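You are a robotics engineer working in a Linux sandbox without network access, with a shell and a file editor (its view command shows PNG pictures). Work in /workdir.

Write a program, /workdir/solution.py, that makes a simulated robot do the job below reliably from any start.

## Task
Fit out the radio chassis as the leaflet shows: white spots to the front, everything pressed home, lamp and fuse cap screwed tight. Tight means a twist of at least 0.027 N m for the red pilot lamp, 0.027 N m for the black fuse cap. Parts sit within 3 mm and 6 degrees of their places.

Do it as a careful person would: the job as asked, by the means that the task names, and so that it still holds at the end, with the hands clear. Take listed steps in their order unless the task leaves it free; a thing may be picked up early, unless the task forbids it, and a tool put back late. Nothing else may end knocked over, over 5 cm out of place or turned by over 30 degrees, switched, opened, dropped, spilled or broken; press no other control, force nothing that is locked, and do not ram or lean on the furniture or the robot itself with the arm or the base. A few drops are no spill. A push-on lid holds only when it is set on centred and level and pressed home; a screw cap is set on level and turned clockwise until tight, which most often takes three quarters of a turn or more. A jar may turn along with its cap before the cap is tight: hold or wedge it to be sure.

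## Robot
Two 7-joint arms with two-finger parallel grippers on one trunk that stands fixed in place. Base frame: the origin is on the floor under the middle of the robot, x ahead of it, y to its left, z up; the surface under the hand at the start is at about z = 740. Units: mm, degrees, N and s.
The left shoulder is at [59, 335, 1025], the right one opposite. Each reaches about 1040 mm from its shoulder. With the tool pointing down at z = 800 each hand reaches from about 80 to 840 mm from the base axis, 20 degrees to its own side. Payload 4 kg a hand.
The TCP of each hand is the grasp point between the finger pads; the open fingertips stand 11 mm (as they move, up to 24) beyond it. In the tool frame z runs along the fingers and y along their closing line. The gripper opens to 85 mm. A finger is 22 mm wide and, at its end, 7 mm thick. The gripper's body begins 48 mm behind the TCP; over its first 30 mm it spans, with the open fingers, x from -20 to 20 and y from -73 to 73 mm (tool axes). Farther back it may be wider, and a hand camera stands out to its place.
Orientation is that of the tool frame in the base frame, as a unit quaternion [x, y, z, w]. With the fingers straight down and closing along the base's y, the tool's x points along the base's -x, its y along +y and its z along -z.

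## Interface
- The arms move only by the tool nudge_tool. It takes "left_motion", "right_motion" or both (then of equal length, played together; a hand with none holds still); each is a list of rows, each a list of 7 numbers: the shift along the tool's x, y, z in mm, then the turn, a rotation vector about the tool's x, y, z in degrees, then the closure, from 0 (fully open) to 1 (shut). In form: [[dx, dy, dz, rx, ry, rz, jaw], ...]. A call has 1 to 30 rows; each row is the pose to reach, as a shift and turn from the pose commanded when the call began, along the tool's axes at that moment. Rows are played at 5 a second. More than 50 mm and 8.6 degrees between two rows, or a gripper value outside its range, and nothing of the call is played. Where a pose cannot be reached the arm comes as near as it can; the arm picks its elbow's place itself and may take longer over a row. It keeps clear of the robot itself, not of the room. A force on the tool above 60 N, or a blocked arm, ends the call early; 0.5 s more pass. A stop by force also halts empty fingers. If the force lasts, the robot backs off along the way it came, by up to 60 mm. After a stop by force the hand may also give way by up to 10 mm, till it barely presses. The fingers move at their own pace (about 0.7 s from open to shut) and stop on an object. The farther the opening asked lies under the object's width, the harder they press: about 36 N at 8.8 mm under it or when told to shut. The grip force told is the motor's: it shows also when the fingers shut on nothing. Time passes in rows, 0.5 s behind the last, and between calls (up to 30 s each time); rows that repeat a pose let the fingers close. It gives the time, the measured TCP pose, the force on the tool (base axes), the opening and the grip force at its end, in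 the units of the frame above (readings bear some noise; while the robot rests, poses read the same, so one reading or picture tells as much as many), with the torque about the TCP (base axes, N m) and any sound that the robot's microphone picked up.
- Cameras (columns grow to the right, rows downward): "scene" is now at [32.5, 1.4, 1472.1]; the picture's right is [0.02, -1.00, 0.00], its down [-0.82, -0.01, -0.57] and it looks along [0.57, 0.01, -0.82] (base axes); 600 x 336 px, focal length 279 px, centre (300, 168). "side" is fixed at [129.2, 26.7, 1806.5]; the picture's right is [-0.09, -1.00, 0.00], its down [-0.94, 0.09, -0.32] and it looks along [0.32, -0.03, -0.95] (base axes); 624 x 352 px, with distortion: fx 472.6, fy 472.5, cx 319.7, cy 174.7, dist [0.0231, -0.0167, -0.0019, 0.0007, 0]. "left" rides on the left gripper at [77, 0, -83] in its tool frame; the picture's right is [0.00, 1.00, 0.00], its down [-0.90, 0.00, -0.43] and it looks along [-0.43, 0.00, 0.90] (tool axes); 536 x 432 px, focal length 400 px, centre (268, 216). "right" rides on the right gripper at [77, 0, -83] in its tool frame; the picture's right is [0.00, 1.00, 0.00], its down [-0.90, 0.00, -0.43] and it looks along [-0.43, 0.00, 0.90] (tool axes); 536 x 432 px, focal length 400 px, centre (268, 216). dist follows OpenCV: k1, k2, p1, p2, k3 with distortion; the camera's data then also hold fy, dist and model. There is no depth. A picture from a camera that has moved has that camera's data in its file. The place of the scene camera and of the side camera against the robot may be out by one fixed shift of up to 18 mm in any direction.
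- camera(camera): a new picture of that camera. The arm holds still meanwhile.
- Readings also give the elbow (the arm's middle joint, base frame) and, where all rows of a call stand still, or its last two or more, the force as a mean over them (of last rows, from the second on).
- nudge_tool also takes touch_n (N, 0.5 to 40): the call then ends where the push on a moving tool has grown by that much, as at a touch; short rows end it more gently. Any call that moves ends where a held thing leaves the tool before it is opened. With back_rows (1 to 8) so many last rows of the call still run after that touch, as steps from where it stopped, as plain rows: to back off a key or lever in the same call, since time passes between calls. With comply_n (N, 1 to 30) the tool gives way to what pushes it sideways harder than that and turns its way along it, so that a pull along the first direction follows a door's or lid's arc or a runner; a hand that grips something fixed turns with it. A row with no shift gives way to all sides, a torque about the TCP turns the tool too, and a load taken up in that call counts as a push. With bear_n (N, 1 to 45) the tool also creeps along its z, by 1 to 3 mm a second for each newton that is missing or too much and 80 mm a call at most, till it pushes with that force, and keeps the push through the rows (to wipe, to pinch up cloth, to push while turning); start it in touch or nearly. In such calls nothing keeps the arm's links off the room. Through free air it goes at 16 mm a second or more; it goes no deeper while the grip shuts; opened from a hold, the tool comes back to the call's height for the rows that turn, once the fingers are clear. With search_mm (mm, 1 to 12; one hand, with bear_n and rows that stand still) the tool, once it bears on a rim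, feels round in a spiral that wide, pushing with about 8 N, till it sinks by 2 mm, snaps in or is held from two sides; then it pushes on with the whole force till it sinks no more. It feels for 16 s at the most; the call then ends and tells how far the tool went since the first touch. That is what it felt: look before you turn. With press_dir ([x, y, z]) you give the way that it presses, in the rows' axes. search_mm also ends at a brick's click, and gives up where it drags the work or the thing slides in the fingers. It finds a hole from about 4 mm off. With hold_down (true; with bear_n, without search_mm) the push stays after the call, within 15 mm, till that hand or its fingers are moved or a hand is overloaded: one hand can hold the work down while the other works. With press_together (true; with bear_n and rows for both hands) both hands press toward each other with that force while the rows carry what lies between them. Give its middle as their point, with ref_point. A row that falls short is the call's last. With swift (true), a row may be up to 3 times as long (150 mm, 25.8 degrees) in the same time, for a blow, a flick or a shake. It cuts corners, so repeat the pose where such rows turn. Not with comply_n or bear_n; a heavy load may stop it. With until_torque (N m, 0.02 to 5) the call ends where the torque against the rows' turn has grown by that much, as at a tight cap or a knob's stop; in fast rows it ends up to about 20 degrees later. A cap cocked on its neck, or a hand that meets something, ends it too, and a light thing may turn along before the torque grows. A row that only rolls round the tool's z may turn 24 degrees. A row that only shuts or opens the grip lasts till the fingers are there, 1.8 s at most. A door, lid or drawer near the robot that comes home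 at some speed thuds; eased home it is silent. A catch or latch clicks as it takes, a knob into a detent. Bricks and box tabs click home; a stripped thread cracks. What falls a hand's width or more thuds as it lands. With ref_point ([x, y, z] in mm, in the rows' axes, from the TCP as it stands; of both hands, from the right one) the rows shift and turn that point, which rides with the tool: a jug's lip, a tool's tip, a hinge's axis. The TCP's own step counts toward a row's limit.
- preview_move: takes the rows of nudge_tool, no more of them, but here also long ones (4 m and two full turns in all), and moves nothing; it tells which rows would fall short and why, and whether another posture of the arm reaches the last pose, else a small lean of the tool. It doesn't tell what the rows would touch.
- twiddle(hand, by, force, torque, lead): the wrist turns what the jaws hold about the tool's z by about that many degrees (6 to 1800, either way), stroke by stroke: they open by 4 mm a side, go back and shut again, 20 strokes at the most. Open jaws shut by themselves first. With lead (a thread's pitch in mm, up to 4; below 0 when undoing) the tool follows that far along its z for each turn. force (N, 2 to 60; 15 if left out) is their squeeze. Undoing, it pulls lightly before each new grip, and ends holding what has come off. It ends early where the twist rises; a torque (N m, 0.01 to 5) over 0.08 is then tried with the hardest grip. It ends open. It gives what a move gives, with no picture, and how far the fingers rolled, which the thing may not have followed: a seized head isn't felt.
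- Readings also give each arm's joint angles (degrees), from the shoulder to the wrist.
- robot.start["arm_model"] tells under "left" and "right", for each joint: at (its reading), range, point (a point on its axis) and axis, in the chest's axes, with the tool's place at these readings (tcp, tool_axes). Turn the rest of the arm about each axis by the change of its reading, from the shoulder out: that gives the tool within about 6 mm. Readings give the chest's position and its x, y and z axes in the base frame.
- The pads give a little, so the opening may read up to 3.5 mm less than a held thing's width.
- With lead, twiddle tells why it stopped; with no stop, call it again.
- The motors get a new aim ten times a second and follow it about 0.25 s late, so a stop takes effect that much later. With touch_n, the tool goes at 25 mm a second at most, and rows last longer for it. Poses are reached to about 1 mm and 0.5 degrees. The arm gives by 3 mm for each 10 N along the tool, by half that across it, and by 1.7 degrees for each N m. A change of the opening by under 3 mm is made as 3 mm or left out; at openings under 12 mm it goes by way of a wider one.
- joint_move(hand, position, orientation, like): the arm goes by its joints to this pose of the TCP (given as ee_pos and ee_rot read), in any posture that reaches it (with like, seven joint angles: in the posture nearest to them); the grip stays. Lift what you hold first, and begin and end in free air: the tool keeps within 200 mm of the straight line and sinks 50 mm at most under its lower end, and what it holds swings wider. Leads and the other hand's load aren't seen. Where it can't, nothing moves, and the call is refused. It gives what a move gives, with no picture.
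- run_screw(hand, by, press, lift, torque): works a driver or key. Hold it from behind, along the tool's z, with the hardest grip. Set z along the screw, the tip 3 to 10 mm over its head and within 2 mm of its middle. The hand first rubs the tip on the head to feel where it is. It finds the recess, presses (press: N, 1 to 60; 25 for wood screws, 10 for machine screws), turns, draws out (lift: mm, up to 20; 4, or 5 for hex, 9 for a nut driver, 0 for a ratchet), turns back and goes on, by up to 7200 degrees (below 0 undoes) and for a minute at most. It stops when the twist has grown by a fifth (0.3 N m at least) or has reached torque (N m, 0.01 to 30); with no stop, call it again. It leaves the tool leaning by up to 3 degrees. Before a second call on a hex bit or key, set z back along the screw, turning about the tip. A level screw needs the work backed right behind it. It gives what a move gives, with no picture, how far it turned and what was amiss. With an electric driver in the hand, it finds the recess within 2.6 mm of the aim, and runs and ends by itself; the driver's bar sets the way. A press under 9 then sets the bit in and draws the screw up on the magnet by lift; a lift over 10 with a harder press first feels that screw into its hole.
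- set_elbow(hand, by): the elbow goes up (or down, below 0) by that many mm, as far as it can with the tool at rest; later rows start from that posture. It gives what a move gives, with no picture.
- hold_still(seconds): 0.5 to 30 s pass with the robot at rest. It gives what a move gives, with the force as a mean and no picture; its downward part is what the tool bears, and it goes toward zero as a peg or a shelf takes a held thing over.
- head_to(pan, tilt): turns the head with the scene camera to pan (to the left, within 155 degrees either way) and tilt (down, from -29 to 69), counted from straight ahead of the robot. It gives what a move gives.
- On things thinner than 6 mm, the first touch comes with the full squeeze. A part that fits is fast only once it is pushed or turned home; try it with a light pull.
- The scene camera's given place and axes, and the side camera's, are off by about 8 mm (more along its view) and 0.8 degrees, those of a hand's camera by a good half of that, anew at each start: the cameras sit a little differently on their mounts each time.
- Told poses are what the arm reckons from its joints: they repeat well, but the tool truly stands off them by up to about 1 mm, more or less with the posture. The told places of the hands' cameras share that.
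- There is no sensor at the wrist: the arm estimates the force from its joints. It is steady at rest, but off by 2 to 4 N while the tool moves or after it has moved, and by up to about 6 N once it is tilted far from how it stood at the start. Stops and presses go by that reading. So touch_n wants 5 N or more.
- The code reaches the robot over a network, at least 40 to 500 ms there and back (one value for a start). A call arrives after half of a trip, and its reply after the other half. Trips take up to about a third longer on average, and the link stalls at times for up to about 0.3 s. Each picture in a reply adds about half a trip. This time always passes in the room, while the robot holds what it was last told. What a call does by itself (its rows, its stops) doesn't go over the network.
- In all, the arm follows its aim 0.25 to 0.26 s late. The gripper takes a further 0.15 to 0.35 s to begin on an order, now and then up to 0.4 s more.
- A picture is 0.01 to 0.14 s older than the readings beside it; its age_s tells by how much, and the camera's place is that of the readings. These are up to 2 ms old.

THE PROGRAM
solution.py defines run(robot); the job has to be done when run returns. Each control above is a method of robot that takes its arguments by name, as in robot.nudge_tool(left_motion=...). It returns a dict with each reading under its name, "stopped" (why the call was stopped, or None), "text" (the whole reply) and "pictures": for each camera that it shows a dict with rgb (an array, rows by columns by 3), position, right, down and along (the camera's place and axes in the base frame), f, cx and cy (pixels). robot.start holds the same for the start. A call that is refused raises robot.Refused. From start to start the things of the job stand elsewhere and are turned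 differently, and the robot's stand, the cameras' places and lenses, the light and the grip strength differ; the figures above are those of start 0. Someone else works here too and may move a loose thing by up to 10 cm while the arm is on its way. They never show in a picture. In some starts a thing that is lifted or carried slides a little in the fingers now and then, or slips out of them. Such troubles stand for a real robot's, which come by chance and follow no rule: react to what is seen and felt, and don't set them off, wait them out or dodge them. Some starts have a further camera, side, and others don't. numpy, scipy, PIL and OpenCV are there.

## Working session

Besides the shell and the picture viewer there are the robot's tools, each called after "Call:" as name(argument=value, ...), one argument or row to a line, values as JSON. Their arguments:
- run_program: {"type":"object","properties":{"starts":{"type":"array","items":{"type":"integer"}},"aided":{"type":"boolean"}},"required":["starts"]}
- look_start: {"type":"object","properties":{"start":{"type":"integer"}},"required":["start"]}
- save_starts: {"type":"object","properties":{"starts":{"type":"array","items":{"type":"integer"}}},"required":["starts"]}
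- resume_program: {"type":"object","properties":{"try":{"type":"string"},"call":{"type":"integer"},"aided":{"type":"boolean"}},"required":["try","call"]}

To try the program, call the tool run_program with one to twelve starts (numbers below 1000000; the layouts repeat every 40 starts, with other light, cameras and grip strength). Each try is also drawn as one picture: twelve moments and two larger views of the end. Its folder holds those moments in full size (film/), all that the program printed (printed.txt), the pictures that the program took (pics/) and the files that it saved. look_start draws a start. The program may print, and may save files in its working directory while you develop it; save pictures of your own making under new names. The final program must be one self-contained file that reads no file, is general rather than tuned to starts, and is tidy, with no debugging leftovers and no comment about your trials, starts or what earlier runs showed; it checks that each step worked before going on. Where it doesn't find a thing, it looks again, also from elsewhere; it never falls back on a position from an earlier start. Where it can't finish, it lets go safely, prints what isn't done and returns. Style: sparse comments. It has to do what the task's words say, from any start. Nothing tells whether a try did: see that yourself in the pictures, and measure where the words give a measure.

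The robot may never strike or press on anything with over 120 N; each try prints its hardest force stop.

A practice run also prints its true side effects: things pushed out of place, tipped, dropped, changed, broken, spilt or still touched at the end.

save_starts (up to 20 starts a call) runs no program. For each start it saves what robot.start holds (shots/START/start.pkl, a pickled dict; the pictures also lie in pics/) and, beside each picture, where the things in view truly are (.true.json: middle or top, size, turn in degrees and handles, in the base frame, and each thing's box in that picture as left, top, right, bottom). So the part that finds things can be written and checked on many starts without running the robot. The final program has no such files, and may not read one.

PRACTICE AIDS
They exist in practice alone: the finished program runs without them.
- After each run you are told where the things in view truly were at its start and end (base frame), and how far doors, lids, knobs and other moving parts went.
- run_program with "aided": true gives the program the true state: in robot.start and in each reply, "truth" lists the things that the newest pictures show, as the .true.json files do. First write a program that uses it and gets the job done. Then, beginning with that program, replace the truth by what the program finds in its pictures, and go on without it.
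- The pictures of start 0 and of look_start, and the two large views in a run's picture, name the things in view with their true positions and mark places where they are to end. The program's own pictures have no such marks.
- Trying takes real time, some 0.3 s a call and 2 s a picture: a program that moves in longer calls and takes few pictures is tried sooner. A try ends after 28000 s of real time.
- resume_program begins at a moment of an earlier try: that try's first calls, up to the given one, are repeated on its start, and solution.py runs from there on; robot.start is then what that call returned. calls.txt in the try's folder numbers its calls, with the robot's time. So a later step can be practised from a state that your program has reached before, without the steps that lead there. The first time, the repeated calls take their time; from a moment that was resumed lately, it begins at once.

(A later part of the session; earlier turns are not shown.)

View /workdir/pics/sc0.png

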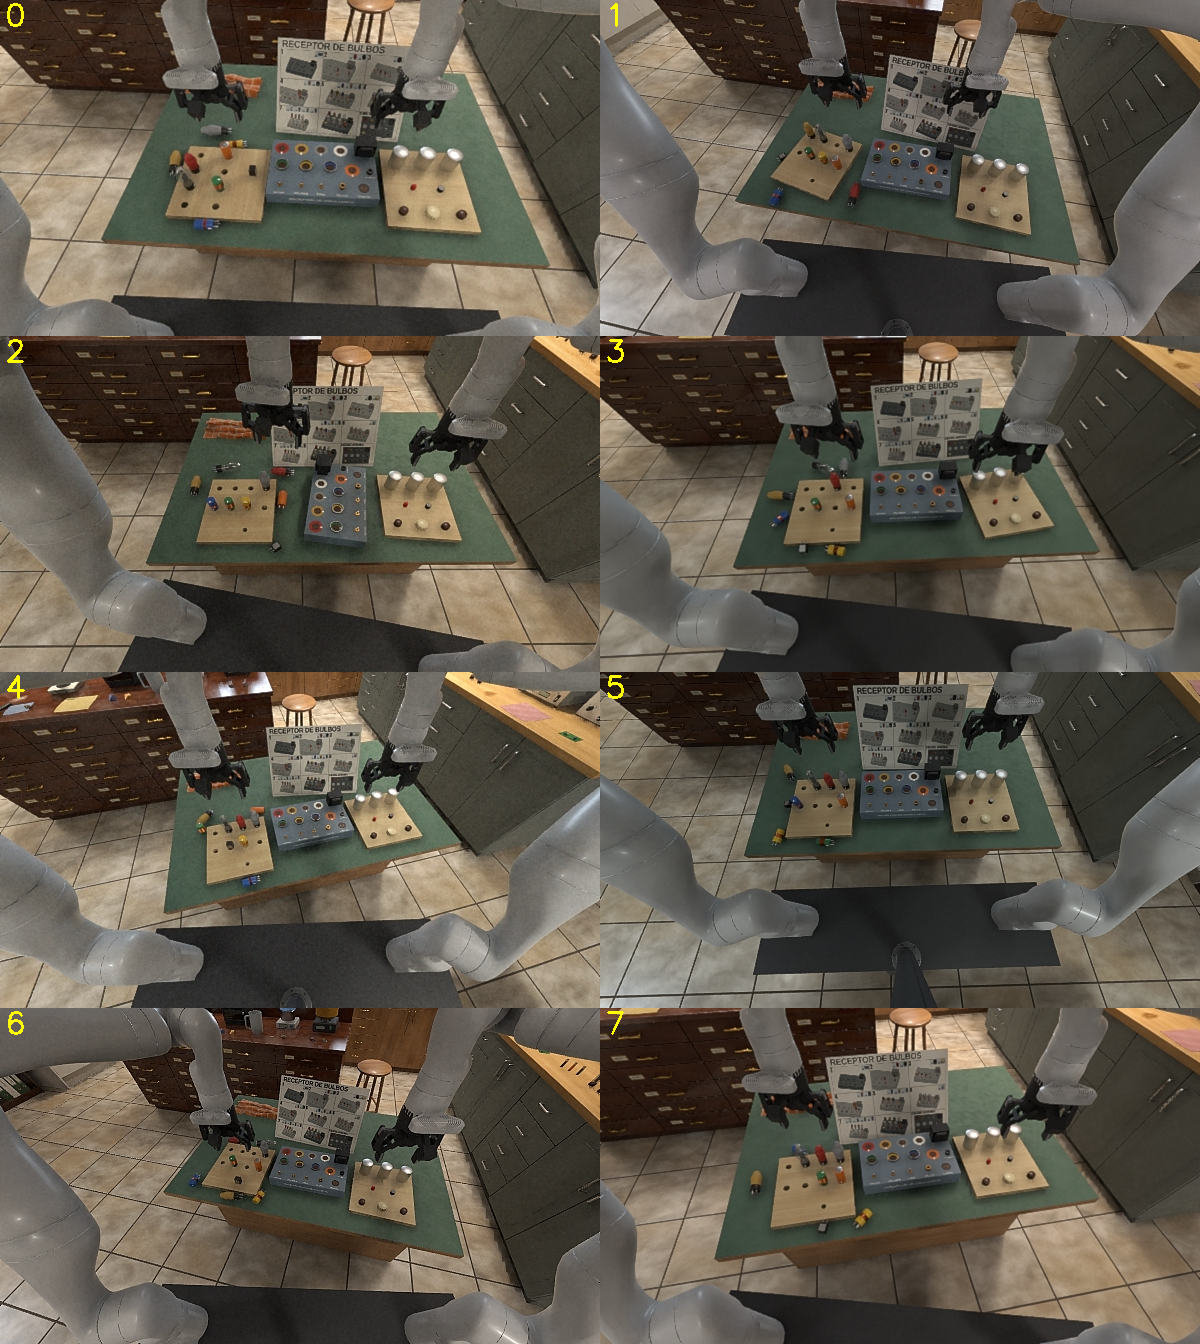

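```bash
cd /workdir; grep -E "^--|chassis" all_truth.txt | paste - - | cut -c1-200; cut -d'[' -f1 all_truth.txt | grep -v '^--' | sort | uniq -c
```

```text
-- 0 ['left', 'right', 'scene', 'side']	   radio chassis [526.0, -46.0, 793.0] [320.0, 200.0, 106.0] -91.0 0 [740.0, 846.0] 
-- 1 ['left', 'right', 'scene', 'side']	   radio chassis [470.0, 7.0, 793.0] [320.0, 200.0, 106.0] -95.0 0 [740.0, 846.0] 
-- 2 ['left', 'right', 'scene', 'side']	   radio chassis [529.0, -34.0, 793.0] [320.0, 200.0, 106.0] 2.0 0 [740.0, 846.0] 
-- 3 ['left', 'right', 'scene', 'side']	   radio chassis [552.0, 3.0, 793.0] [320.0, 200.0, 106.0] -81.0 0 [740.0, 846.0] 
-- 4 ['left', 'right', 'scene', 'side']	   radio chassis [572.0, -77.0, 793.0] [320.0, 200.0, 106.0] -78.0 0 [740.0, 846.0] 
-- 5 ['left', 'right', 'scene', 'side']	   radio chassis [533.0, -1.0, 793.0] [320.0, 200.0, 106.0] -90.0 0 [740.0, 846.0] 
-- 6 ['left', 'right', 'scene', 'side']	   radio chassis [635.0, -14.0, 793.0] [320.0, 200.0, 106.0] -101.0 0 [740.0, 846.0] 
-- 7 ['left', 'right', 'scene', 'side']	   radio chassis [618.0, 27.0, 793.0] [320.0, 200.0, 106.0] -76.0 0 [740.0, 846.0] 
-- 8 ['left', 'right', 'scene', 'side']	   radio chassis [613.0, -73.0, 793.0] [320.0, 200.0, 106.0] -85.0 0 [740.0, 846.0] 
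-- 9 ['left', 'right', 'scene', 'side']	   radio chassis [557.0, -4.0, 793.0] [320.0, 200.0, 106.0] -97.0 0 [740.0, 846.0] 
-- 10 ['left', 'right', 'scene', 'side']	   radio chassis [623.0, -50.0, 793.0] [320.0, 200.0, 106.0] -85.0 0 [740.0, 846.0] 
-- 11 ['left', 'right', 'scene', 'side']	   radio chassis [458.0, -38.0, 793.0] [320.0, 200.0, 106.0] 8.0 0 [740.0, 846.0] 
-- 12 ['left', 'right', 'scene', 'side']	   radio chassis [634.0, -34.0, 793.0] [320.0, 200.0, 106.0] -103.0 0 [740.0, 846.0] 
-- 13 ['left', 'right', 'scene', 'side']	   radio chassis [577.0, -162.0, 793.0] [320.0, 200.0, 106.0] -4.0 0 [740.0, 846.0] 
-- 14 ['left', 'right', 'scene', 'side']	   radio chassis [665.0, -23.0, 793.0] [320.0, 200.0, 106.0] -103.0 0 [740.0, 846.0] 
-- 15 ['left', 'right', 'scene', 'side']	   radio chassis [626.0, 13.0, 793.0] [320.0, 200.0, 106.0] -86.0 0 [740.0, 846.0] 
-- 16 ['left', 'right', 'scene', 'side']	   radio chassis [594.0, -31.0, 793.0] [320.0, 200.0, 106.0] -170.0 0 [740.0, 846.0] 
-- 17 ['left', 'right', 'scene', 'side']	   radio chassis [493.0, 8.0, 793.0] [320.0, 200.0, 106.0] -90.0 0 [740.0, 846.0] 
-- 18 ['left', 'right', 'scene', 'side']	   radio chassis [484.0, -159.0, 793.0] [320.0, 200.0, 106.0] -97.0 0 [740.0, 846.0] 
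-- 19 ['left', 'right', 'scene', 'side']	   radio chassis [464.0, 5.0, 793.0] [320.0, 200.0, 106.0] 22.0 0 [740.0, 846.0] 
-- 20 ['left', 'right', 'scene', 'side']	   radio chassis [451.0, -44.0, 793.0] [320.0, 200.0, 106.0] -88.0 0 [740.0, 846.0] 
-- 21 ['left', 'right', 'scene', 'side']	   radio chassis [584.0, -51.0, 793.0] [320.0, 200.0, 106.0] -178.0 0 [740.0, 846.0] 
-- 22 ['left', 'right', 'scene', 'side']	   radio chassis [654.0, -38.0, 793.0] [320.0, 200.0, 106.0] 9.0 0 [740.0, 846.0] 
-- 23 ['left', 'right', 'scene', 'side']	   radio chassis [573.0, -8.0, 793.0] [320.0, 200.0, 106.0] 68.0 0 [740.0, 846.0] 
-- 24 ['left', 'right', 'scene', 'side']	   radio chassis [631.0, -80.0, 793.0] [320.0, 200.0, 106.0] -95.0 0 [740.0, 846.0] 
-- 25 ['left', 'right', 'scene', 'side']	   radio chassis [533.0, -92.0, 793.0] [320.0, 200.0, 106.0] -166.0 0 [740.0, 846.0] 
-- 26 ['left', 'right', 'scene', 'side']	   radio chassis [578.0, -41.0, 793.0] [320.0, 200.0, 106.0] 107.0 0 [740.0, 846.0] 
-- 27 ['left', 'right', 'scene', 'side']	   radio chassis [465.0, 5.0, 793.0] [320.0, 200.0, 106.0] -89.0 0 [740.0, 846.0] 
-- 28 ['left', 'right', 'scene', 'side']	   radio chassis [586.0, -26.0, 793.0] [320.0, 200.0, 106.0] -77.0 0 [740.0, 846.0] 
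-- 29 ['left', 'right', 'scene', 'side']	   radio chassis [608.0, -14.0, 793.0] [320.0, 200.0, 106.0] -75.0 0 [740.0, 846.0] 
-- 30 ['left', 'right', 'scene', 'side']	   radio chassis [678.0, -17.0, 793.0] [320.0, 200.0, 106.0] -85.0 0 [740.0, 846.0] 
-- 31 ['left', 'right', 'scene', 'side']	   radio chassis [603.0, 56.0, 793.0] [320.0, 200.0, 106.0] -83.0 0 [740.0, 846.0] 
-- 32 ['left', 'right', 'scene', 'side']	   radio chassis [588.0, -129.0, 793.0] [320.0, 200.0, 106.0] -103.0 0 [740.0, 846.0] 
-- 33 ['left', 'right', 'scene', 'side']	   radio chassis [540.0, -81.0, 793.0] [320.0, 200.0, 106.0] -89.0 0 [740.0, 846.0] 
-- 34 ['left', 'right', 'scene', 'side']	   radio chassis [478.0, -32.0, 793.0] [320.0, 200.0, 106.0] -97.0 0 [740.0, 846.0] 
-- 35 ['left', 'right', 'scene', 'side']	   radio chassis [621.0, -27.0, 793.0] [320.0, 200.0, 106.0] -102.0 0 [740.0, 846.0] 
-- 36 ['left', 'right', 'scene', 'side']	   radio chassis [611.0, -25.0, 793.0] [320.0, 200.0, 106.0] -94.0 0 [740.0, 846.0] 
-- 37 ['left', 'right', 'scene', 'side']	   radio chassis [578.0, -76.0, 793.0] [320.0, 200.0, 106.0] -2.0 0 [740.0, 846.0] 
-- 38 ['left', 'right', 'scene', 'side']	   radio chassis [621.0, -56.0, 793.0] [320.0, 200.0, 106.0] -83.0 0 [740.0, 846.0] 
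-- 39 ['left', 'right', 'scene', 'side']	   radio chassis [435.0, 37.0, 793.0] [320.0, 200.0, 106.0] -89.0 0 [740.0, 846.0] 
     40    black crystal holder 
     39    black fuse cap 
     40    blue plug-in coil 
     39    gold radio valve 
     40    green plug-in coil 
      2    grey radio valve 
     40    orange capacitor 
     40    radio chassis 
     40    red pilot lamp 
     40    red radio valve 
    120    screening can 
     80    small radio knob 
     40    tuning knob 
     40    yellow plug-in coil 
```

View /workdir/pics/sc2.png

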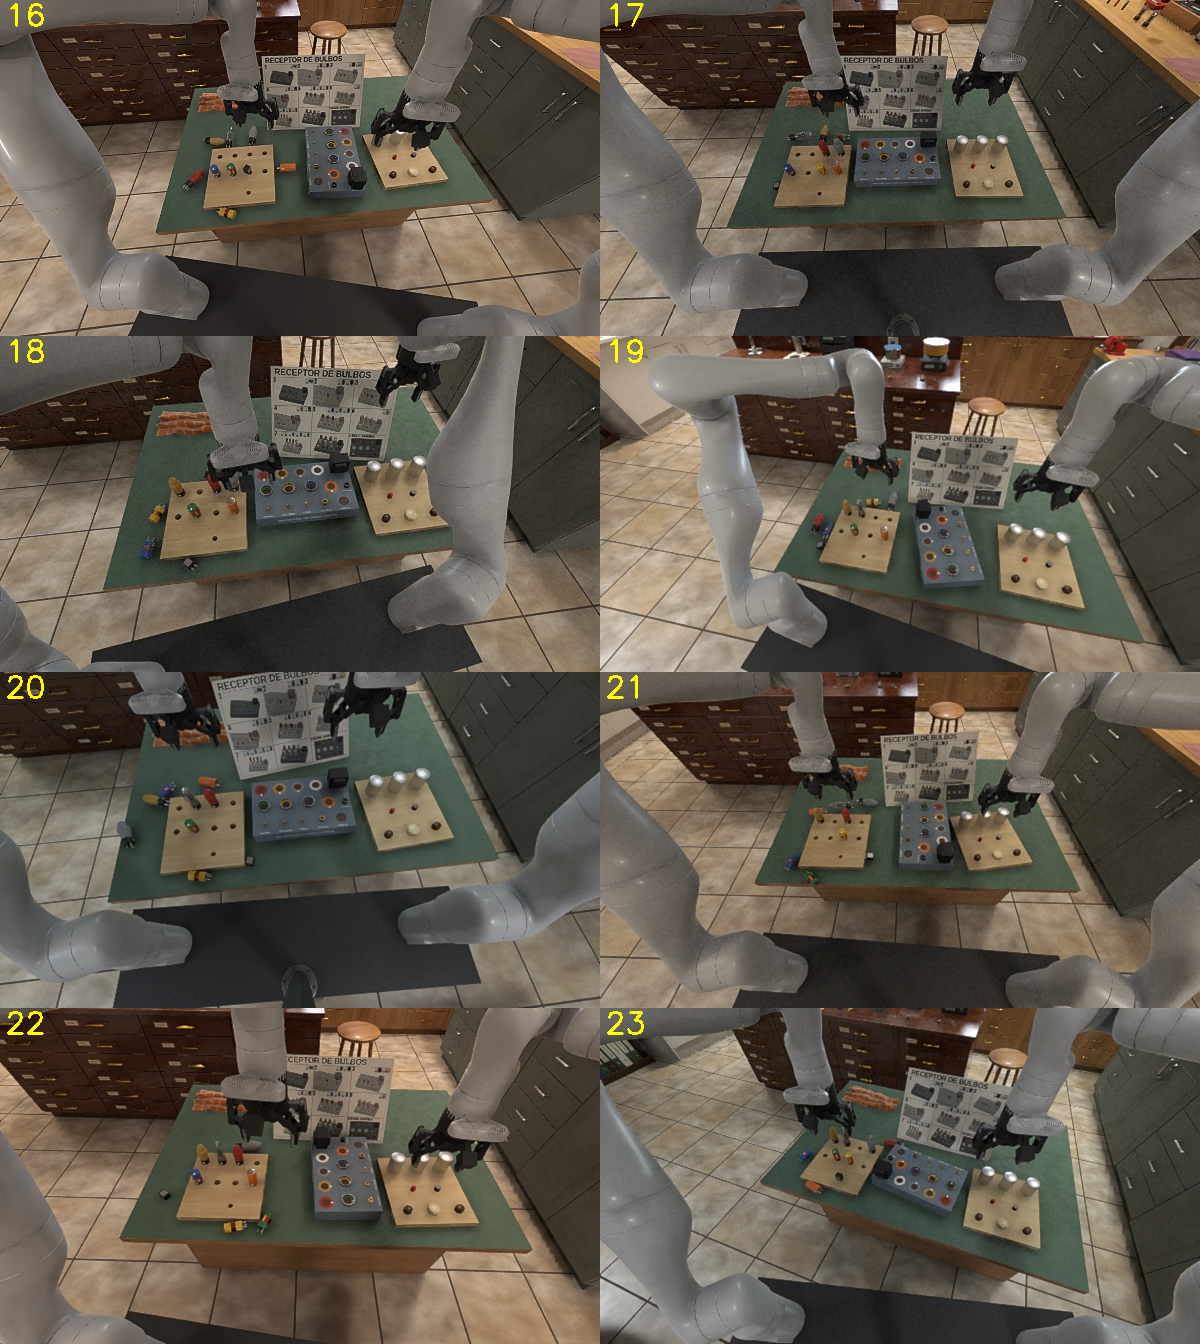

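```bash
cd /workdir; grep -vE "chassis|screening|knob|lamp|fuse" all_truth.txt | sed -e 's/\[2[48].0, 2[08].0, [46][14].0\]//; s/\[3[03].0, 3[03].0, [79][35].0\]//; s/\.0//g; s/radio //; s/plug-in //; s/black crystal holder/xtal/; s/orange capacitor/cap/' | sed -e "s/\['left.*//" | tr -d '[],' | awk '{printf "%s |", $0; if ($1=="yellow") print ""}' | tr -s ' ' | tail -33; grep -E "tuning" all_truth.txt | awk '{print $3,$4,$9}' | tr '\n' ';'
```

```text
-- 7 | xtal 356 260 753 -95 99 740 766 | blue coil 644 420 754 -30 90 737 770 | gold valve 491 524 756 143 88 737 775 | green coil 508 296 778 48 0 746 810 | cap 522 240 782 -76 0 746 819 | red valve 594 320 793 -76 0 746 841 | yellow coil 389 150 754 -123 90 737 770 |
-- 8 | xtal 742 209 750 27 90 740 760 | blue coil 391 208 754 -8 90 737 770 | gold valve 627 340 793 -85 0 746 841 | green coil 384 275 754 169 90 737 770 | cap 553 153 782 -85 0 746 819 | red valve 739 353 756 4 88 733 779 | yellow coil 733 267 754 80 90 734 773 |
-- 9 | xtal 437 151 750 154 90 740 760 | blue coil 396 420 754 176 90 737 770 | gold valve 642 508 756 83 88 736 777 | green coil 387 217 754 -16 90 737 770 | cap 512 490 755 -69 90 740 771 | red valve 640 278 793 -97 0 746 841 | yellow coil 551 288 778 -97 0 746 810 |
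-- 10 | xtal 643 341 768 -75 0 748 789 | blue coil 688 414 754 -171 90 737 770 | gold valve 756 227 756 -165 88 734 778 | green coil 489 399 754 -112 90 737 770 | cap 566 156 782 -85 0 746 819 | red valve 651 223 793 -85 0 746 841 | yellow coil 403 212 754 -172 90 737 770 |
-- 11 | xtal 587 244 750 171 90 740 760 | blue coil 513 474 754 57 90 737 770 | gold valve 535 394 793 -93 0 746 841 | green coil 442 339 778 -93 0 746 810 | cap 277 339 755 171 90 740 771 | red valve 529 275 793 -93 0 746 841 | yellow coil 439 279 778 -93 0 746 810 |
-- 12 | xtal 599 155 750 78 90 740 760 | blue coil 679 385 778 -101 0 746 810 | gold valve 827 192 756 -87 88 735 778 | green coil 667 326 778 -101 0 746 810 | cap 644 208 782 -101 0 746 819 | red valve 846 302 756 168 88 735 778 | yellow coil 655 267 778 -101 0 746 810 |
-- 13 | xtal 530 169 768 -104 0 748 789 | blue coil 772 -2 754 167 90 737 770 | gold valve 733 241 793 -104 0 746 841 | green coil 806 264 754 -3 90 737 770 | cap 602 89 782 -104 0 746 819 | red valve 806 137 756 146 88 732 780 | yellow coil 573 -28 754 -146 90 734 773 |
-- 14 | xtal 670 447 750 -111 90 740 760 | blue coil 704 378 778 -103 0 746 810 | gold valve 792 357 793 -103 0 746 841 | green coil 691 320 778 -103 0 746 810 | cap 663 203 782 -103 0 746 819 | red valve 870 247 756 -33 88 737 775 | yellow coil 677 262 778 -103 0 746 810 |
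-- 15 | xtal 422 307 755 -46 106 740 770 | blue coil 475 305 778 4 0 746 810 | gold valve 700 469 756 -102 88 734 778 | green coil 414 361 754 -12 90 740 768 | cap 655 317 782 4 0 746 819 | red valve 589 403 793 4 0 746 841 | yellow coil 424 189 754 -175 90 737 770 |
-- 16 | xtal 498 287 768 -20 0 748 789 | blue coil 466 398 778 -76 0 746 810 | gold valve 635 475 756 4 89 734 777 | green coil 480 340 778 -76 0 746 810 | grey valve 687 318 758 38 38 105 107 86 728 788 | cap 540 144 755 -170 90 734 776 | red valve 438 481 756 74 89 734 777 | yellow coil 323 318 754 172 90 737 770 |
-- 17 | xtal 394 466 750 95 90 740 760 | blue coil 450 418 778 -90 0 746 810 | gold valve 652 330 756 -99 88 735 778 | green coil 635 246 754 -5 90 737 770 | cap 451 238 782 -90 0 746 819 | red valve 541 298 793 -90 0 746 841 | yellow coil 451 298 778 -90 0 746 810 |
-- 18 | xtal 327 221 750 134 90 740 760 | blue coil 407 342 754 77 90 737 770 | gold valve 581 243 793 -97 0 746 841 | green coil 485 193 778 -97 0 746 810 | cap 471 74 782 -97 0 746 819 | red valve 567 123 793 -97 0 746 841 | yellow coil 527 318 754 62 90 737 770 |
-- 19 | xtal 312 443 756 -162 108 740 772 | blue coil 376 456 754 -80 90 737 770 | gold valve 481 417 793 -82 0 746 841 | green coil 400 345 778 -82 0 746 810 | cap 417 226 782 -82 0 746 819 | red valve 395 516 756 106 88 733 779 | yellow coil 578 341 754 20 90 737 770 |
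-- 20 | xtal 286 126 750 -103 90 740 760 | blue coil 568 420 754 50 90 737 770 | gold valve 524 452 756 162 88 732 780 | green coil 398 304 778 -88 0 746 810 | cap 589 273 755 165 90 740 771 | red valve 490 248 793 -88 0 746 841 | yellow coil 243 275 754 -10 90 737 770 |
-- 21 | xtal 463 167 756 10 108 740 772 | blue coil 414 461 754 -105 90 737 770 | gold valve 627 404 793 -87 0 746 841 | green coil 357 365 754 -39 90 737 770 | cap 687 437 755 16 90 737 772 | red valve 632 284 793 -87 0 746 841 | yellow coil 542 280 778 -87 0 746 810 |
-- 22 | xtal 504 529 750 -28 90 740 760 | blue coil 562 430 778 -83 0 746 810 | gold valve 652 440 793 -83 0 746 841 | green coil 444 183 754 -103 90 737 770 | cap 583 251 782 -83 0 746 819 | red valve 665 321 793 -83 0 746 841 | yellow coil 422 264 754 20 90 737 770 |
-- 23 | xtal 540 305 768 -104 0 748 789 | blue coil 648 487 754 -117 90 737 770 | gold valve 744 378 793 -104 0 746 841 | green coil 642 341 778 -104 0 746 810 | cap 493 392 755 -26 90 739 771 | red valve 760 117 756 179 89 734 777 | yellow coil 627 283 778 -104 0 746 810 |
-- 24 | xtal 579 387 750 79 90 740 760 | blue coil 458 269 754 -5 90 737 770 | gold valve 810 181 756 -100 89 734 777 | green coil 682 402 754 115 90 737 770 | cap 464 112 755 -121 90 740 771 | red valve 783 261 756 -14 89 731 780 | yellow coil 614 212 778 -95 0 746 810 |
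-- 25 | xtal 401 229 768 -85 0 748 789 | blue coil 480 357 778 -85 0 746 810 | gold valve 614 436 756 103 89 731 780 | green coil 476 440 754 91 90 734 773 | cap 674 168 755 -179 90 740 771 | red valve 581 245 793 -85 0 746 841 | yellow coil 491 237 778 -85 0 746 810 |
-- 26 | xtal 335 132 756 -64 108 740 772 | blue coil 436 359 778 -77 0 746 810 | gold valve 658 280 756 -77 88 734 779 | green coil 597 367 754 3 90 737 770 | cap 477 184 782 -77 0 746 819 | red valve 650 205 756 -138 88 735 778 | yellow coil 463 242 778 -77 0 746 810 |
-- 27 | xtal 258 282 750 14 90 740 760 | blue coil 430 479 754 41 90 734 774 | gold valve 252 373 756 -175 88 734 778 | green coil 498 573 754 -118 90 734 773 | cap 422 234 782 -89 0 746 819 | red valve 594 397 756 2 88 733 779 | yellow coil 421 294 778 -89 0 746 810 |
-- 28 | xtal 504 460 750 -75 90 740 760 | blue coil 346 427 754 64 90 737 770 | gold valve 542 384 793 -77 0 746 841 | green coil 468 305 778 -77 0 746 810 | cap 350 137 755 -165 90 740 771 | red valve 569 267 793 -77 0 746 841 | yellow coil 320 232 754 -165 90 737 770 |
-- 29 | xtal 362 139 750 -145 90 740 760 | blue coil 341 408 754 81 90 737 770 | gold valve 639 422 756 -157 89 734 777 | green coil 481 314 778 -75 0 746 810 | cap 511 198 782 -75 0 746 819 | red valve 491 481 756 90 88 735 778 | yellow coil 734 353 754 48 90 737 770 |
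-- 30 | xtal 614 276 768 -163 0 748 789 | blue coil 600 481 754 -88 90 737 770 | green coil 609 328 778 -85 0 746 810 | grey valve 709 216 798 38 38 105 -85 0 746 851 | cap 619 209 782 -85 0 746 819 | red valve 704 276 793 -85 0 746 841 | yellow coil 511 482 754 -117 90 737 770 |
-- 31 | xtal 713 463 750 -151 90 740 760 | blue coil 469 526 754 117 90 737 770 | gold valve 603 469 793 -83 0 746 841 | green coil 378 264 754 14 90 737 770 | cap 536 279 782 -83 0 746 819 | red valve 618 350 793 -83 0 746 841 | yellow coil 528 339 778 -83 0 746 810 |
-- 32 | xtal 622 81 768 -13 0 748 789 | blue coil 525 195 778 -13 0 746 810 | gold valve 468 261 756 164 88 733 779 | green coil 731 361 754 -76 90 737 770 | cap 735 68 755 159 90 739 771 | red valve 808 148 756 15 88 736 776 | yellow coil 642 169 778 -13 0 746 810 |
-- 33 | xtal 486 98 760 64 91 750 770 | blue coil 490 328 778 -89 0 746 810 | gold valve 679 273 756 14 88 734 779 | green coil 674 386 754 -100 90 737 770 | cap 365 38 755 115 90 737 773 | red valve 583 210 793 -89 0 746 841 | yellow coil 493 208 778 -89 0 746 810 |
-- 34 | xtal 638 381 756 82 109 740 772 | blue coil 306 213 754 175 90 737 770 | gold valve 659 286 756 -80 88 738 774 | green coil 482 320 778 -97 0 746 810 | cap 319 354 755 -179 90 734 776 | red valve 563 250 793 -97 0 746 841 | yellow coil 655 124 754 129 90 737 770 |
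-- 35 | xtal 471 241 750 6 90 740 760 | blue coil 664 383 778 -102 0 746 810 | gold valve 752 365 793 -102 0 746 841 | green coil 493 349 754 -17 90 737 770 | cap 647 324 782 170 0 746 819 | red valve 815 221 756 176 88 732 780 | yellow coil 640 265 778 -102 0 746 810 |
-- 36 | xtal 494 195 756 1 108 740 772 | blue coil 857 276 754 -11 90 737 770 | gold valve 763 374 793 -101 0 746 841 | green coil 663 333 778 -101 0 746 810 | cap 605 166 774 -95 30 734 814 | red valve 821 178 756 6 88 737 775 | yellow coil 651 275 778 -101 0 746 810 |
-- 37 | xtal 640 245 756 107 108 740 772 | blue coil 483 266 778 89 0 746 810 | gold valve 424 382 756 -68 88 732 780 | green coil 311 242 754 170 90 737 770 | cap 328 134 755 102 90 737 772 | red valve 584 231 793 -77 0 746 841 | yellow coil 496 211 778 -77 0 746 810 |
-- 38 | xtal 392 262 750 172 90 740 760 | blue coil 453 248 778 7 0 746 810 | gold valve 443 337 793 7 0 746 841 | green coil 686 351 754 5 90 737 770 | cap 632 269 782 7 0 746 819 | red valve 562 351 793 7 0 746 841 | yellow coil 412 108 754 -144 90 737 770 |
-- 39 | xtal 336 514 750 -104 90 740 760 | blue coil 389 446 778 -89 0 746 810 | gold valve 479 448 793 -89 0 746 841 | green coil 390 386 778 -89 0 746 810 | cap 392 267 782 -89 0 746 819 | red valve 563 333 756 16 88 734 778 | yellow coil 391 327 778 -89 0 746 810 |
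[401.0, -353.0, -92.0;[319.0, -302.0, -98.0;[485.0, -326.0, -84.0;[486.0, -353.0, -73.0;[509.0, -416.0, -78.0;[405.0, -321.0, -90.0;[457.0, -298.0, -103.0;[571.0, -315.0, -76.0;[528.0, -431.0, -75.0;[408.0, -328.0, -92.0;[524.0, -369.0, -85.0;[329.0, -338.0, -89.0;[446.0, -321.0, -102.0;[402.0, -416.0, -105.0;[476.0, -315.0, -103.0;[524.0, -310.0, -89.0;[575.0, -339.0, -73.0;[382.0, -331.0, -91.0;[318.0, -465.0, -96.0;[410.0, -332.0, -85.0;[341.0, -391.0, -84.0;[497.0, -333.0, -78.0;[559.0, -321.0, -80.0;[406.0, -299.0, -103.0;[477.0, -392.0, -94.0;[448.0, -383.0, -92.0;[525.0, -378.0, -75.0;[346.0, -306.0, -93.0;[529.0, -364.0, -75.0;[585.0, -361.0, -71.0;[588.0, -336.0, -83.0;[511.0, -282.0, -83.0;[401.0, -412.0, -104.0;[431.0, -387.0, -88.0;[308.0, -324.0, -95.0;[442.0, -324.0, -97.0;[444.0, -330.0, -97.0;[541.0, -403.0, -72.0;[529.0, -393.0, -83.0;[326.0, -303.0, -88.0;
```

```bash
mkdir -p /workdir/dev && cd /workdir && cat > dev/base.py <<'E'
import numpy as np, cv2, pickle, time
from scipy.spatial.transform import Rotation as Rot

def unit(v):
    v=np.asarray(v,float); return v/np.linalg.norm(v)
def Rz(d): return Rot.from_euler('z',d,degrees=True).as_matrix()
def Ry(d): return Rot.from_euler('y',d,degrees=True).as_matrix()
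def Rx(d): return Rot.from_euler('x',d,degrees=True).as_matrix()
DOWN=np.diag([-1.,1,-1])
CAMP=np.array([77.,0,-83]); CAMA=unit([-0.4307,0,0.9025])
class B:
    def __init__(s,robot):
        s.r=robot; s.last=robot.start; s.jaw={'left':0.,'right':0.}; s.n=0
    def pose(s,h):
        return np.array(s.last[h+'_ee_pos'],float),Rot.from_quat(s.last[h+'_ee_rot']).as_matrix()
    def go(s,h,p,R=None,jaw=None,step=40,**k):
        p0,R0=s.pose(h)
        if R is None: R=R0
        if p is None: p=p0
        if jaw is not None: s.jaw[h]=jaw
        d=R0.T@(np.asarray(p,float)-p0); rv=Rot.from_matrix(R0.T@R).as_rotvec(degrees=True)
        n=int(max(1,np.ceil(np.linalg.norm(d)/step),np.ceil(np.linalg.norm(rv)/8.)))
        m=min(n,29)
        rows=[[*map(float,d*i/n),*map(float,rv*i/n),s.jaw[h]] for i in range(1,m+1)]
        rows.append(rows[-1])
        s.last=s.r.nudge_tool(**{h+'_motion':rows},**k)
        if m<n and not s.last['stopped']: return s.go(h,p,R,step=step,**k)
        p1,R1=s.pose(h)
        print(h,'go',np.round(p,1),'err',np.round(p1-p,1),np.round(Rot.from_matrix(R1@R.T).as_rotvec(degrees=True),1),s.last['stopped'],'F',s.last[h+'_force'],'w',s.last[h+'_grip_width'],list(s.last.get('pictures',{})))
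        return s.last
    def snap(s,h,name=None):
        r=s.r.camera(camera=h); pic=r['pictures'][h]
        s.n+=1
        pickle.dump((pic,s.pose(h) if h in('left','right') else None,r.get('truth')),open(f'{name or s.n}.pkl','wb'))
        return pic
    def look(s,h,target,R,dist,name=None):
        cam=np.asarray(target,float)-R@CAMA*dist
        s.go(h,cam-R@CAMP,R)
        return s.snap(h,name)
E
python3 - <<'E'
import pickle,numpy as np
d=pickle.load(open('/workdir/shots/0/start.pkl','rb'))
def ray(p,u,v): 
    r=p['along']+p['right']*(u-p['cx'])/p['f']+p['down']*(v-p['cy'])/p['f']; return r
p=d['pictures']['scene']
for uv in[(277,133),(400,141)]:
    r=ray(p,*uv); print(p['position']+r*(740-p['position'][2])/r[2])
s=d['pictures']['side']
for uv in[(277,38),(415,43)]:
    r=ray(p,*uv)
    for z in (850,900,950,1000): print(z,p['position']+r*(z-p['position'][2])/r[2])
p=d['pictures']['left']
for uv in[(183,303),(186,422)]:
    r=ray(p,*uv)
    for z in (740,760): print(z,p['position']+r*(z-p['position'][2])/r[2])
E
```

```text
[694.19147087  92.31800889 740.        ]
[ 663.76809777 -333.11460364  740.        ]
850 [1109.05787125  110.82001677  850.        ]
900 [1022.5317604   102.02560938  900.        ]
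950 [936.00564954  93.23120199 950.        ]
1000 [ 849.47953869   84.43679459 1000.        ]
850 [1081.34339718 -439.68958083  850.        ]
900 [ 997.04477982 -404.23791865  900.        ]
950 [ 912.74616246 -368.78625647  950.        ]
1000 [ 828.44754511 -333.3345943  1000.        ]
740 [704.90328918 116.52436976 740.        ]
760 [689.37166486 121.75951891 760.        ]
740 [899.60264932 103.05418061 740.        ]
760 [873.23633606 109.03892292 760.        ]
```

```bash
cd /workdir && cat dev/base.py > solution.py && cat >> solution.py <<'E'

def run(robot):
    b=B(robot)
    R=Ry(-35)@DOWN
    BL=np.array([700,105,742.]); U=unit([-30,-425,0]); V=np.array([150,-8,260.])
    b.go('left',[480,330,1020])
    for j,v in enumerate((0.75,0.45,0.2)):
        for i,u in enumerate((70,212,355) if j%2==0 else (355,212,70)):
            b.look('right',BL+U*u+V*v,Ry(-35 if j<2 else -22)@DOWN,190 if j<2 else 200,f'leaf_{j}_{u}')
    b.go('right',[520,-200,1000],DOWN)
    for k,(x,y) in enumerate([(526,-46),(526,30),(526,-120)]):
        b.look('right',[x,y,800],Ry(25)@DOWN,(330,190,190)[k],f'ch{k}')
    b.look('right',[480,-360,770],Ry(25)@DOWN,300,'tray')
    b.look('right',[440,-360,770],DOWN,180,'tray2')
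    b.look('left',[520,280,770],Ry(25)@DOWN,400,'ltray')
    b.look('left',[520,380,790],DOWN,220,'ltray2')
    b.look('left',[640,270,760],DOWN,220,'ltray3')
    b.look('left',[350,270,760],DOWN,180,'ltray4')
E
```

```text
(no output)
```

Call:
run_program(
  starts=[0],
  aided=true,
)

```text
start 0: the program ran to its end; ended at 39 s after 38 calls; force stops 0; side effects: none; picture: runs/004_start0/film.png
truly, at the start (base frame, mm): radio chassis middle [526.0, -46.0, 793.0], turned -91.0 degrees; black fuse cap middle [479.0, -396.0, 762.0], turned -92.0 degrees; red pilot lamp middle [482.0, -316.0, 764.0], turned -92.0 degrees; tuning knob middle [401.0, -353.0, 768.0], turned -92.0 degrees; small radio knob middle [404.0, -273.0, 768.0], turned -92.0 degrees; small radio knob middle [398.0, -433.0, 768.0], turned -92.0 degrees; black crystal holder middle [519.0, 166.0, 768.0], turned -1.0 degrees; orange capacitor middle [581.0, 254.0, 782.0], turned -1.0 degrees; green plug-in coil middle [461.0, 257.0, 778.0], turned -1.0 degrees; yellow plug-in coil middle [635.0, 237.0, 754.0], turned -170.0 degrees; blue plug-in coil middle [349.0, 273.0, 754.0], turned 3.0 degrees; screening can middle [574.0, -280.0, 791.0], turned -92.0 degrees; screening can middle [571.0, -360.0, 791.0], turned -92.0 degrees; screening can middle [568.0, -440.0, 791.0], turned -92.0 degrees; red radio valve middle [523.0, 346.0, 793.0], turned -1.0 degrees; gold radio valve middle [551.0, 421.0, 756.0], turned 101.0 degrees
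truly, at the end (base frame, mm): radio chassis middle [526.0, -46.0, 793.0], turned -91.0 degrees; black fuse cap middle [479.0, -396.0, 762.0], turned -92.0 degrees; red pilot lamp middle [482.0, -316.0, 764.0], turned -92.0 degrees; tuning knob middle [401.0, -353.0, 768.0], turned -92.0 degrees; small radio knob middle [404.0, -273.0, 768.0], turned -92.0 degrees; small radio knob middle [398.0, -433.0, 768.0], turned -92.0 degrees; black crystal holder middle [519.0, 166.0, 768.0], turned -1.0 degrees; orange capacitor middle [581.0, 254.0, 782.0], turned -1.0 degrees; green plug-in coil middle [461.0, 257.0, 778.0], turned -1.0 degrees; yellow plug-in coil middle [635.0, 237.0, 754.0], turned -170.0 degrees; blue plug-in coil middle [349.0, 273.0, 754.0], turned 3.0 degrees; screening can middle [574.0, -280.0, 791.0], turned -92.0 degrees; screening can middle [571.0, -360.0, 791.0], turned -92.0 degrees; screening can middle [568.0, -440.0, 791.0], turned -92.0 degrees; red radio valve middle [523.0, 346.0, 793.0], turned -1.0 degrees; gold radio valve middle [551.0, 421.0, 756.0], turned 101.0 degrees
left go [ 480  330 1020] err [-0.6  0.3 -0.4] [-0.1 -0.  -0. ] None F [0.5, -1.7, 0.4] w 85.2 []
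right go [ 752.9   29.2 1006.7] err [-0.7  1.  -0.2] [-0.1 -0.  -0. ] None F [-2.6, 3.9, -0.2] w 85.2 []
right go [ 742.9 -112.5 1006.7] err [ 0.7 -1.6  0.4] [ 0.  -0.2  0. ] None F [-1.5, 2.7, -2.1] w 85.2 []
right go [ 732.8 -255.1 1006.7] err [-0.1  0.2 -0.7] [ 0. -0.  0.] None F [-1.9, 0.6, 0.4] w 85.2 []
right go [ 687.8 -252.7  928.7] err [-0.3  1.1  0.2] [0.  0.3 0. ] None F [0.4, 0.6, -1.7] w 85.2 []
right go [ 697.9 -110.1  928.7] err [ 0.  -0.6  0.6] [ 0.1 -0.2 -0.1] None F [-0.5, 0.7, -0.4] w 85.2 []
right go [707.9  31.6 928.7] err [-0.1  0.2 -0.8] [ 0.1  0.1 -0.1] None F [1.3, 2.0, -1.7] w 85.2 []
right go [680.1  33.6 881. ] err [-0.4 -0.9 -0.5] [-0.2  0.2 -0. ] None F [0.9, -0.1, -0.1] w 85.2 []
right go [ 670.1 -108.1  881. ] err [1.5 0.2 1. ] [ 0.1 -0.1  0.2] None F [-0.2, 2.0, -0.5] w 85.2 []
right go [ 660.  -250.7  881. ] err [-0.6 -0.6 -0.2] [ 0.1 -0.1  0.2] None F [-2.1, 0.5, -0.7] w 85.2 []
right go [ 520 -200 1000] err [ 0.5  1.9 -0.3] [-0.1  0.  -0.1] None F [-1.1, 0.3, -0.2] w 85.2 []
right go [ 557.8  -46.  1022.2] err [ -5.5 -23.4  -2.6] [ 0.1 -3.8 -0.2] None F [-1.4, -0.2, -2.1] w 85.2 []
right go [559.   30.  882.2] err [-2.1 -7.9  9.3] [ 0.2 -0.3 -0. ] None F [-1.4, -0.6, 1.5] w 85.2 []
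right go [ 559.  -120.   882.2] err [1.2 0.1 0.9] [-0.  -0.6 -0.1] None F [-2.4, 0.5, 1.4] w 85.2 []
right go [ 512.  -360.   962.2] err [ 0.9  0.9 -0.4] [ 0.1  0.3 -0. ] None F [-2.1, 0.3, 0.6] w 85.2 []
right go [ 439.5 -360.   849.4] err [-0.1 -0.4  0.7] [-0.3  0.2  0.1] None F [-1.2, 1.5, -0.1] w 85.2 []
left go [ 551.1  280.  1062.2] err [-5.2  4.6 -2.7] [-0.  -2.  -0.2] None F [0.2, -0.6, -2.0] w 85.2 []
left go [502.2 380.  905.5] err [-0.7 -0.8 -0.3] [-0.2  0.2  0.1] None F [-0.9, -0.2, 0.4] w 85.2 []
left go [622.2 270.  875.5] err [0.2 0.7 0.2] [ 0.2 -0.1  0.2] None F [-0.7, 0.0, -0.6] w 85.2 []
left go [349.5 270.  839.4] err [ 0.   0.  -0.3] [ 0.1 -0.3  0.2] None F [0.4, 0.1, 0.2] w 85.2 []
```

```bash
cd /workdir; ls runs/004_start0 runs/004_start0/pics; cat runs/004_start0/calls.txt | head -8; python3 -c "
import cv2,numpy as np,pickle
R='runs/004_start0/'
import glob
f=lambda n: pickle.load(open(glob.glob(R+'**/'+n+'.pkl',recursive=True)[0],'rb'))[0]['rgb'][::-1,::-1,::-1]
cv2.imwrite('pics/leaf.png',np.vstack([np.hstack([f(f'leaf_{j}_{u}') for u in (70,212,355)]) for j in range(3)]))
"
```

```text
runs/004_start0:
calls.txt
ch0.pkl
ch1.pkl
ch2.pkl
film
film.png
leaf_0_212.pkl
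leaf_0_355.pkl
leaf_0_70.pkl
leaf_1_212.pkl
leaf_1_355.pkl
leaf_1_70.pkl
leaf_2_212.pkl
leaf_2_355.pkl
leaf_2_70.pkl
ltray.pkl
ltray2.pkl
ltray3.pkl
ltray4.pkl
pics
printed.txt
solution.py
tray.pkl
tray2.pkl

runs/004_start0/pics:
000_left.json
000_left.png
000_right.json
000_right.png
000_scene.json
000_scene.png
000_side.json
000_side.png
003_right.json
003_right.png
006_right.json
006_right.png
008_right.json
008_right.png
010_right.json
010_right.png
013_right.json
013_right.png
015_right.json
015_right.png
017_right.json
017_right.png
019_right.json
019_right.png
022_right.json
022_right.png
026_right.json
026_right.png
028_right.json
028_right.png
030_right.json
030_right.png
033_right.json
033_right.png
035_right.json
035_right.png
037_left.json
037_left.png
040_left.json
040_left.png
042_left.json
042_left.png
044_left.json
044_left.png
1 1.6 s nudge_tool
2 4.2 s nudge_tool
3 4.3 s camera
4 5.9 s nudge_tool
5 6.0 s camera
6 7.7 s nudge_tool
7 7.8 s camera
8 9.2 s nudge_tool
```

View /workdir/pics/leaf.png

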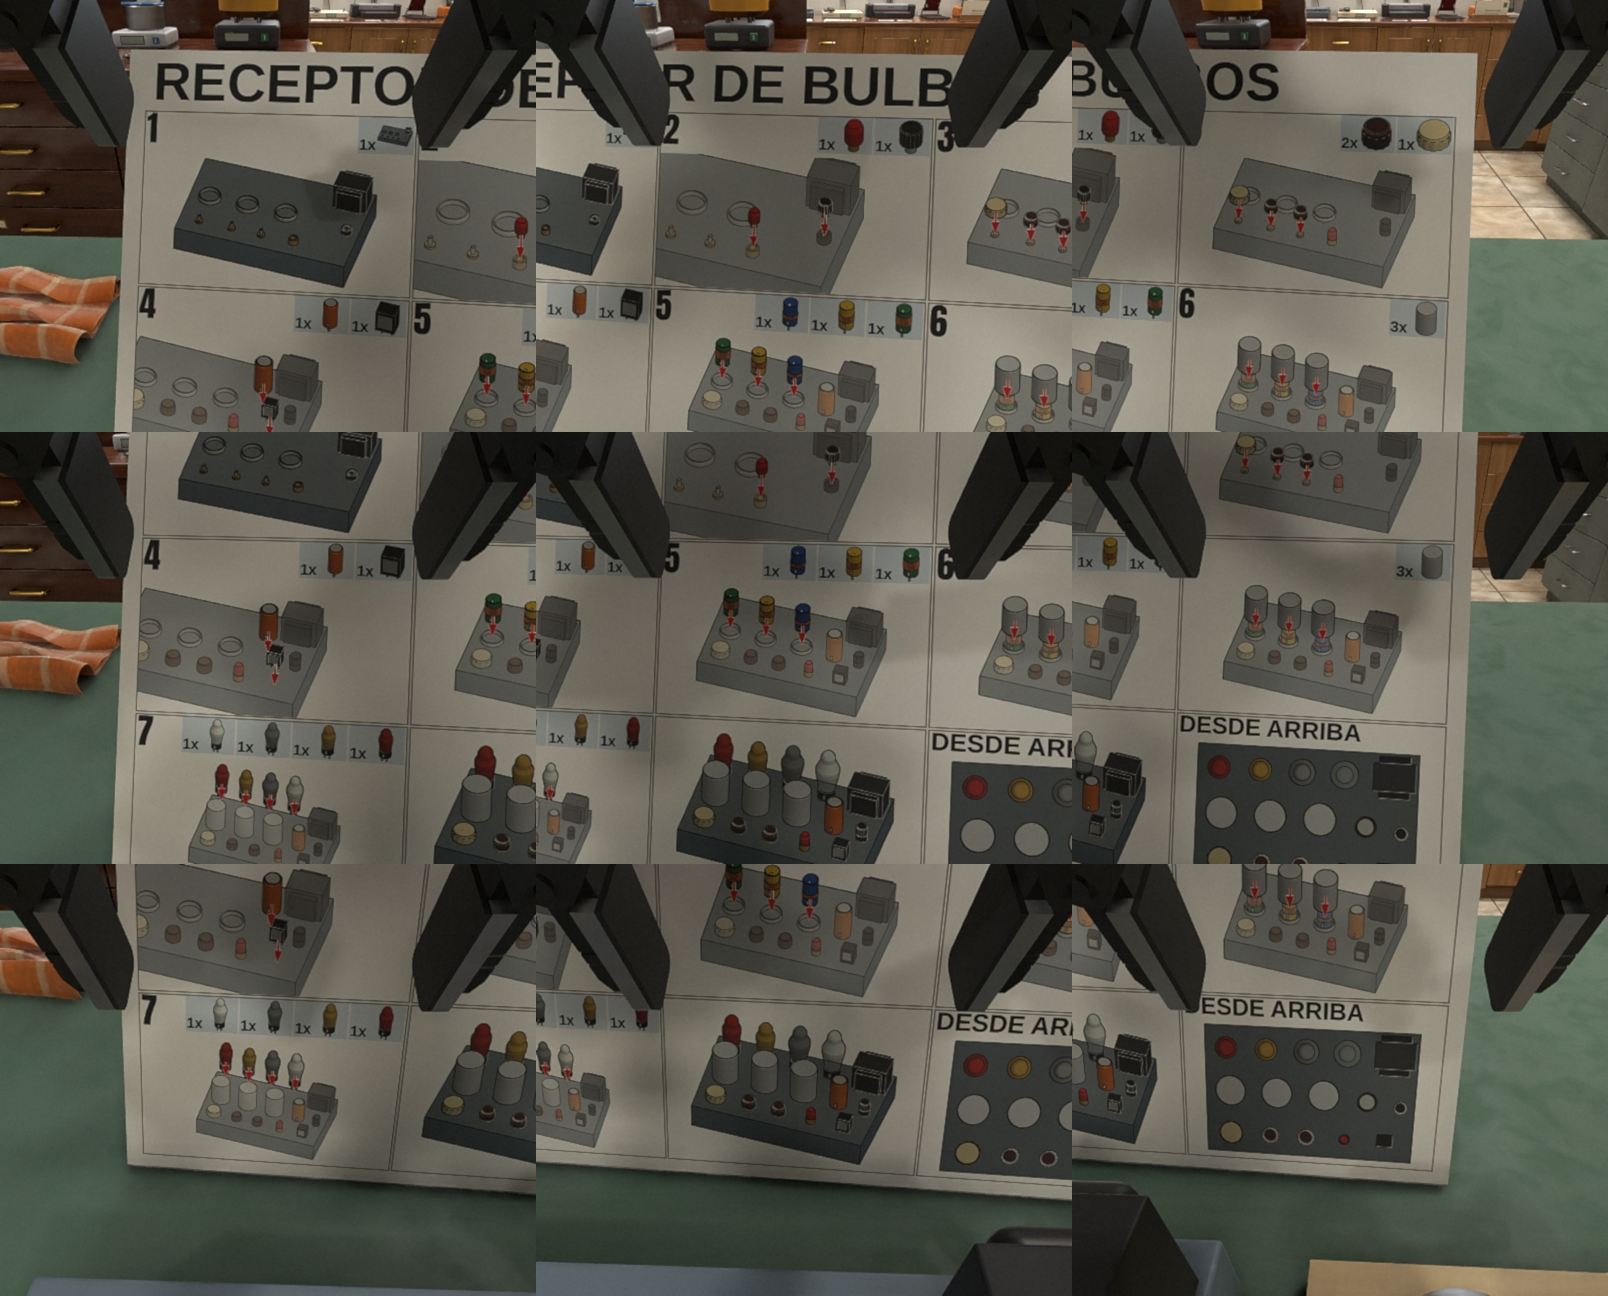

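```bash
cd /workdir; cat > dev/mont.py <<'E'
import cv2,numpy as np,pickle,sys,glob
def load(p): return pickle.load(open(p,'rb'))
def mont(ims,cols,out,sc=1):
    ims=[cv2.resize(i,None,fx=sc,fy=sc,interpolation=cv2.INTER_CUBIC) if sc!=1 else i for i in ims]
    H=max(i.shape[0] for i in ims);W=max(i.shape[1] for i in ims)
    ims=[cv2.copyMakeBorder(np.ascontiguousarray(i),0,H-i.shape[0],0,W-i.shape[1],0) for i in ims]
    while len(ims)%cols: ims.append(np.zeros_like(ims[0]))
    cv2.imwrite(out,np.vstack([np.hstack(ims[r:r+cols]) for r in range(0,len(ims),cols)]))
if __name__=='__main__':
    d=sys.argv[1]; cols=int(sys.argv[2]); sc=float(sys.argv[3])
    ims=[]
    for n in sys.argv[4:]:
        f=glob.glob(f'{d}/{n}.pkl')
        im=load(f[0])[0]['rgb'][::-1,::-1,::-1] if f else cv2.imread(glob.glob(f'{d}/pics/{n}*.png')[0])[::-1,::-1]
        im=np.ascontiguousarray(im); cv2.putText(im,n,(150,14),0,.5,(0,255,255),1); ims.append(im)
    mont(ims,cols,'/workdir/pics/m.png',sc)
E
python3 dev/mont.py runs/004_start0 2 1.5 ch1 ch2 ch0 tray2; cp pics/m.png pics/m1.png; python3 dev/mont.py runs/004_start0 2 1.5 ltray ltray2 ltray3 ltray4
```

```text
(no output)
```

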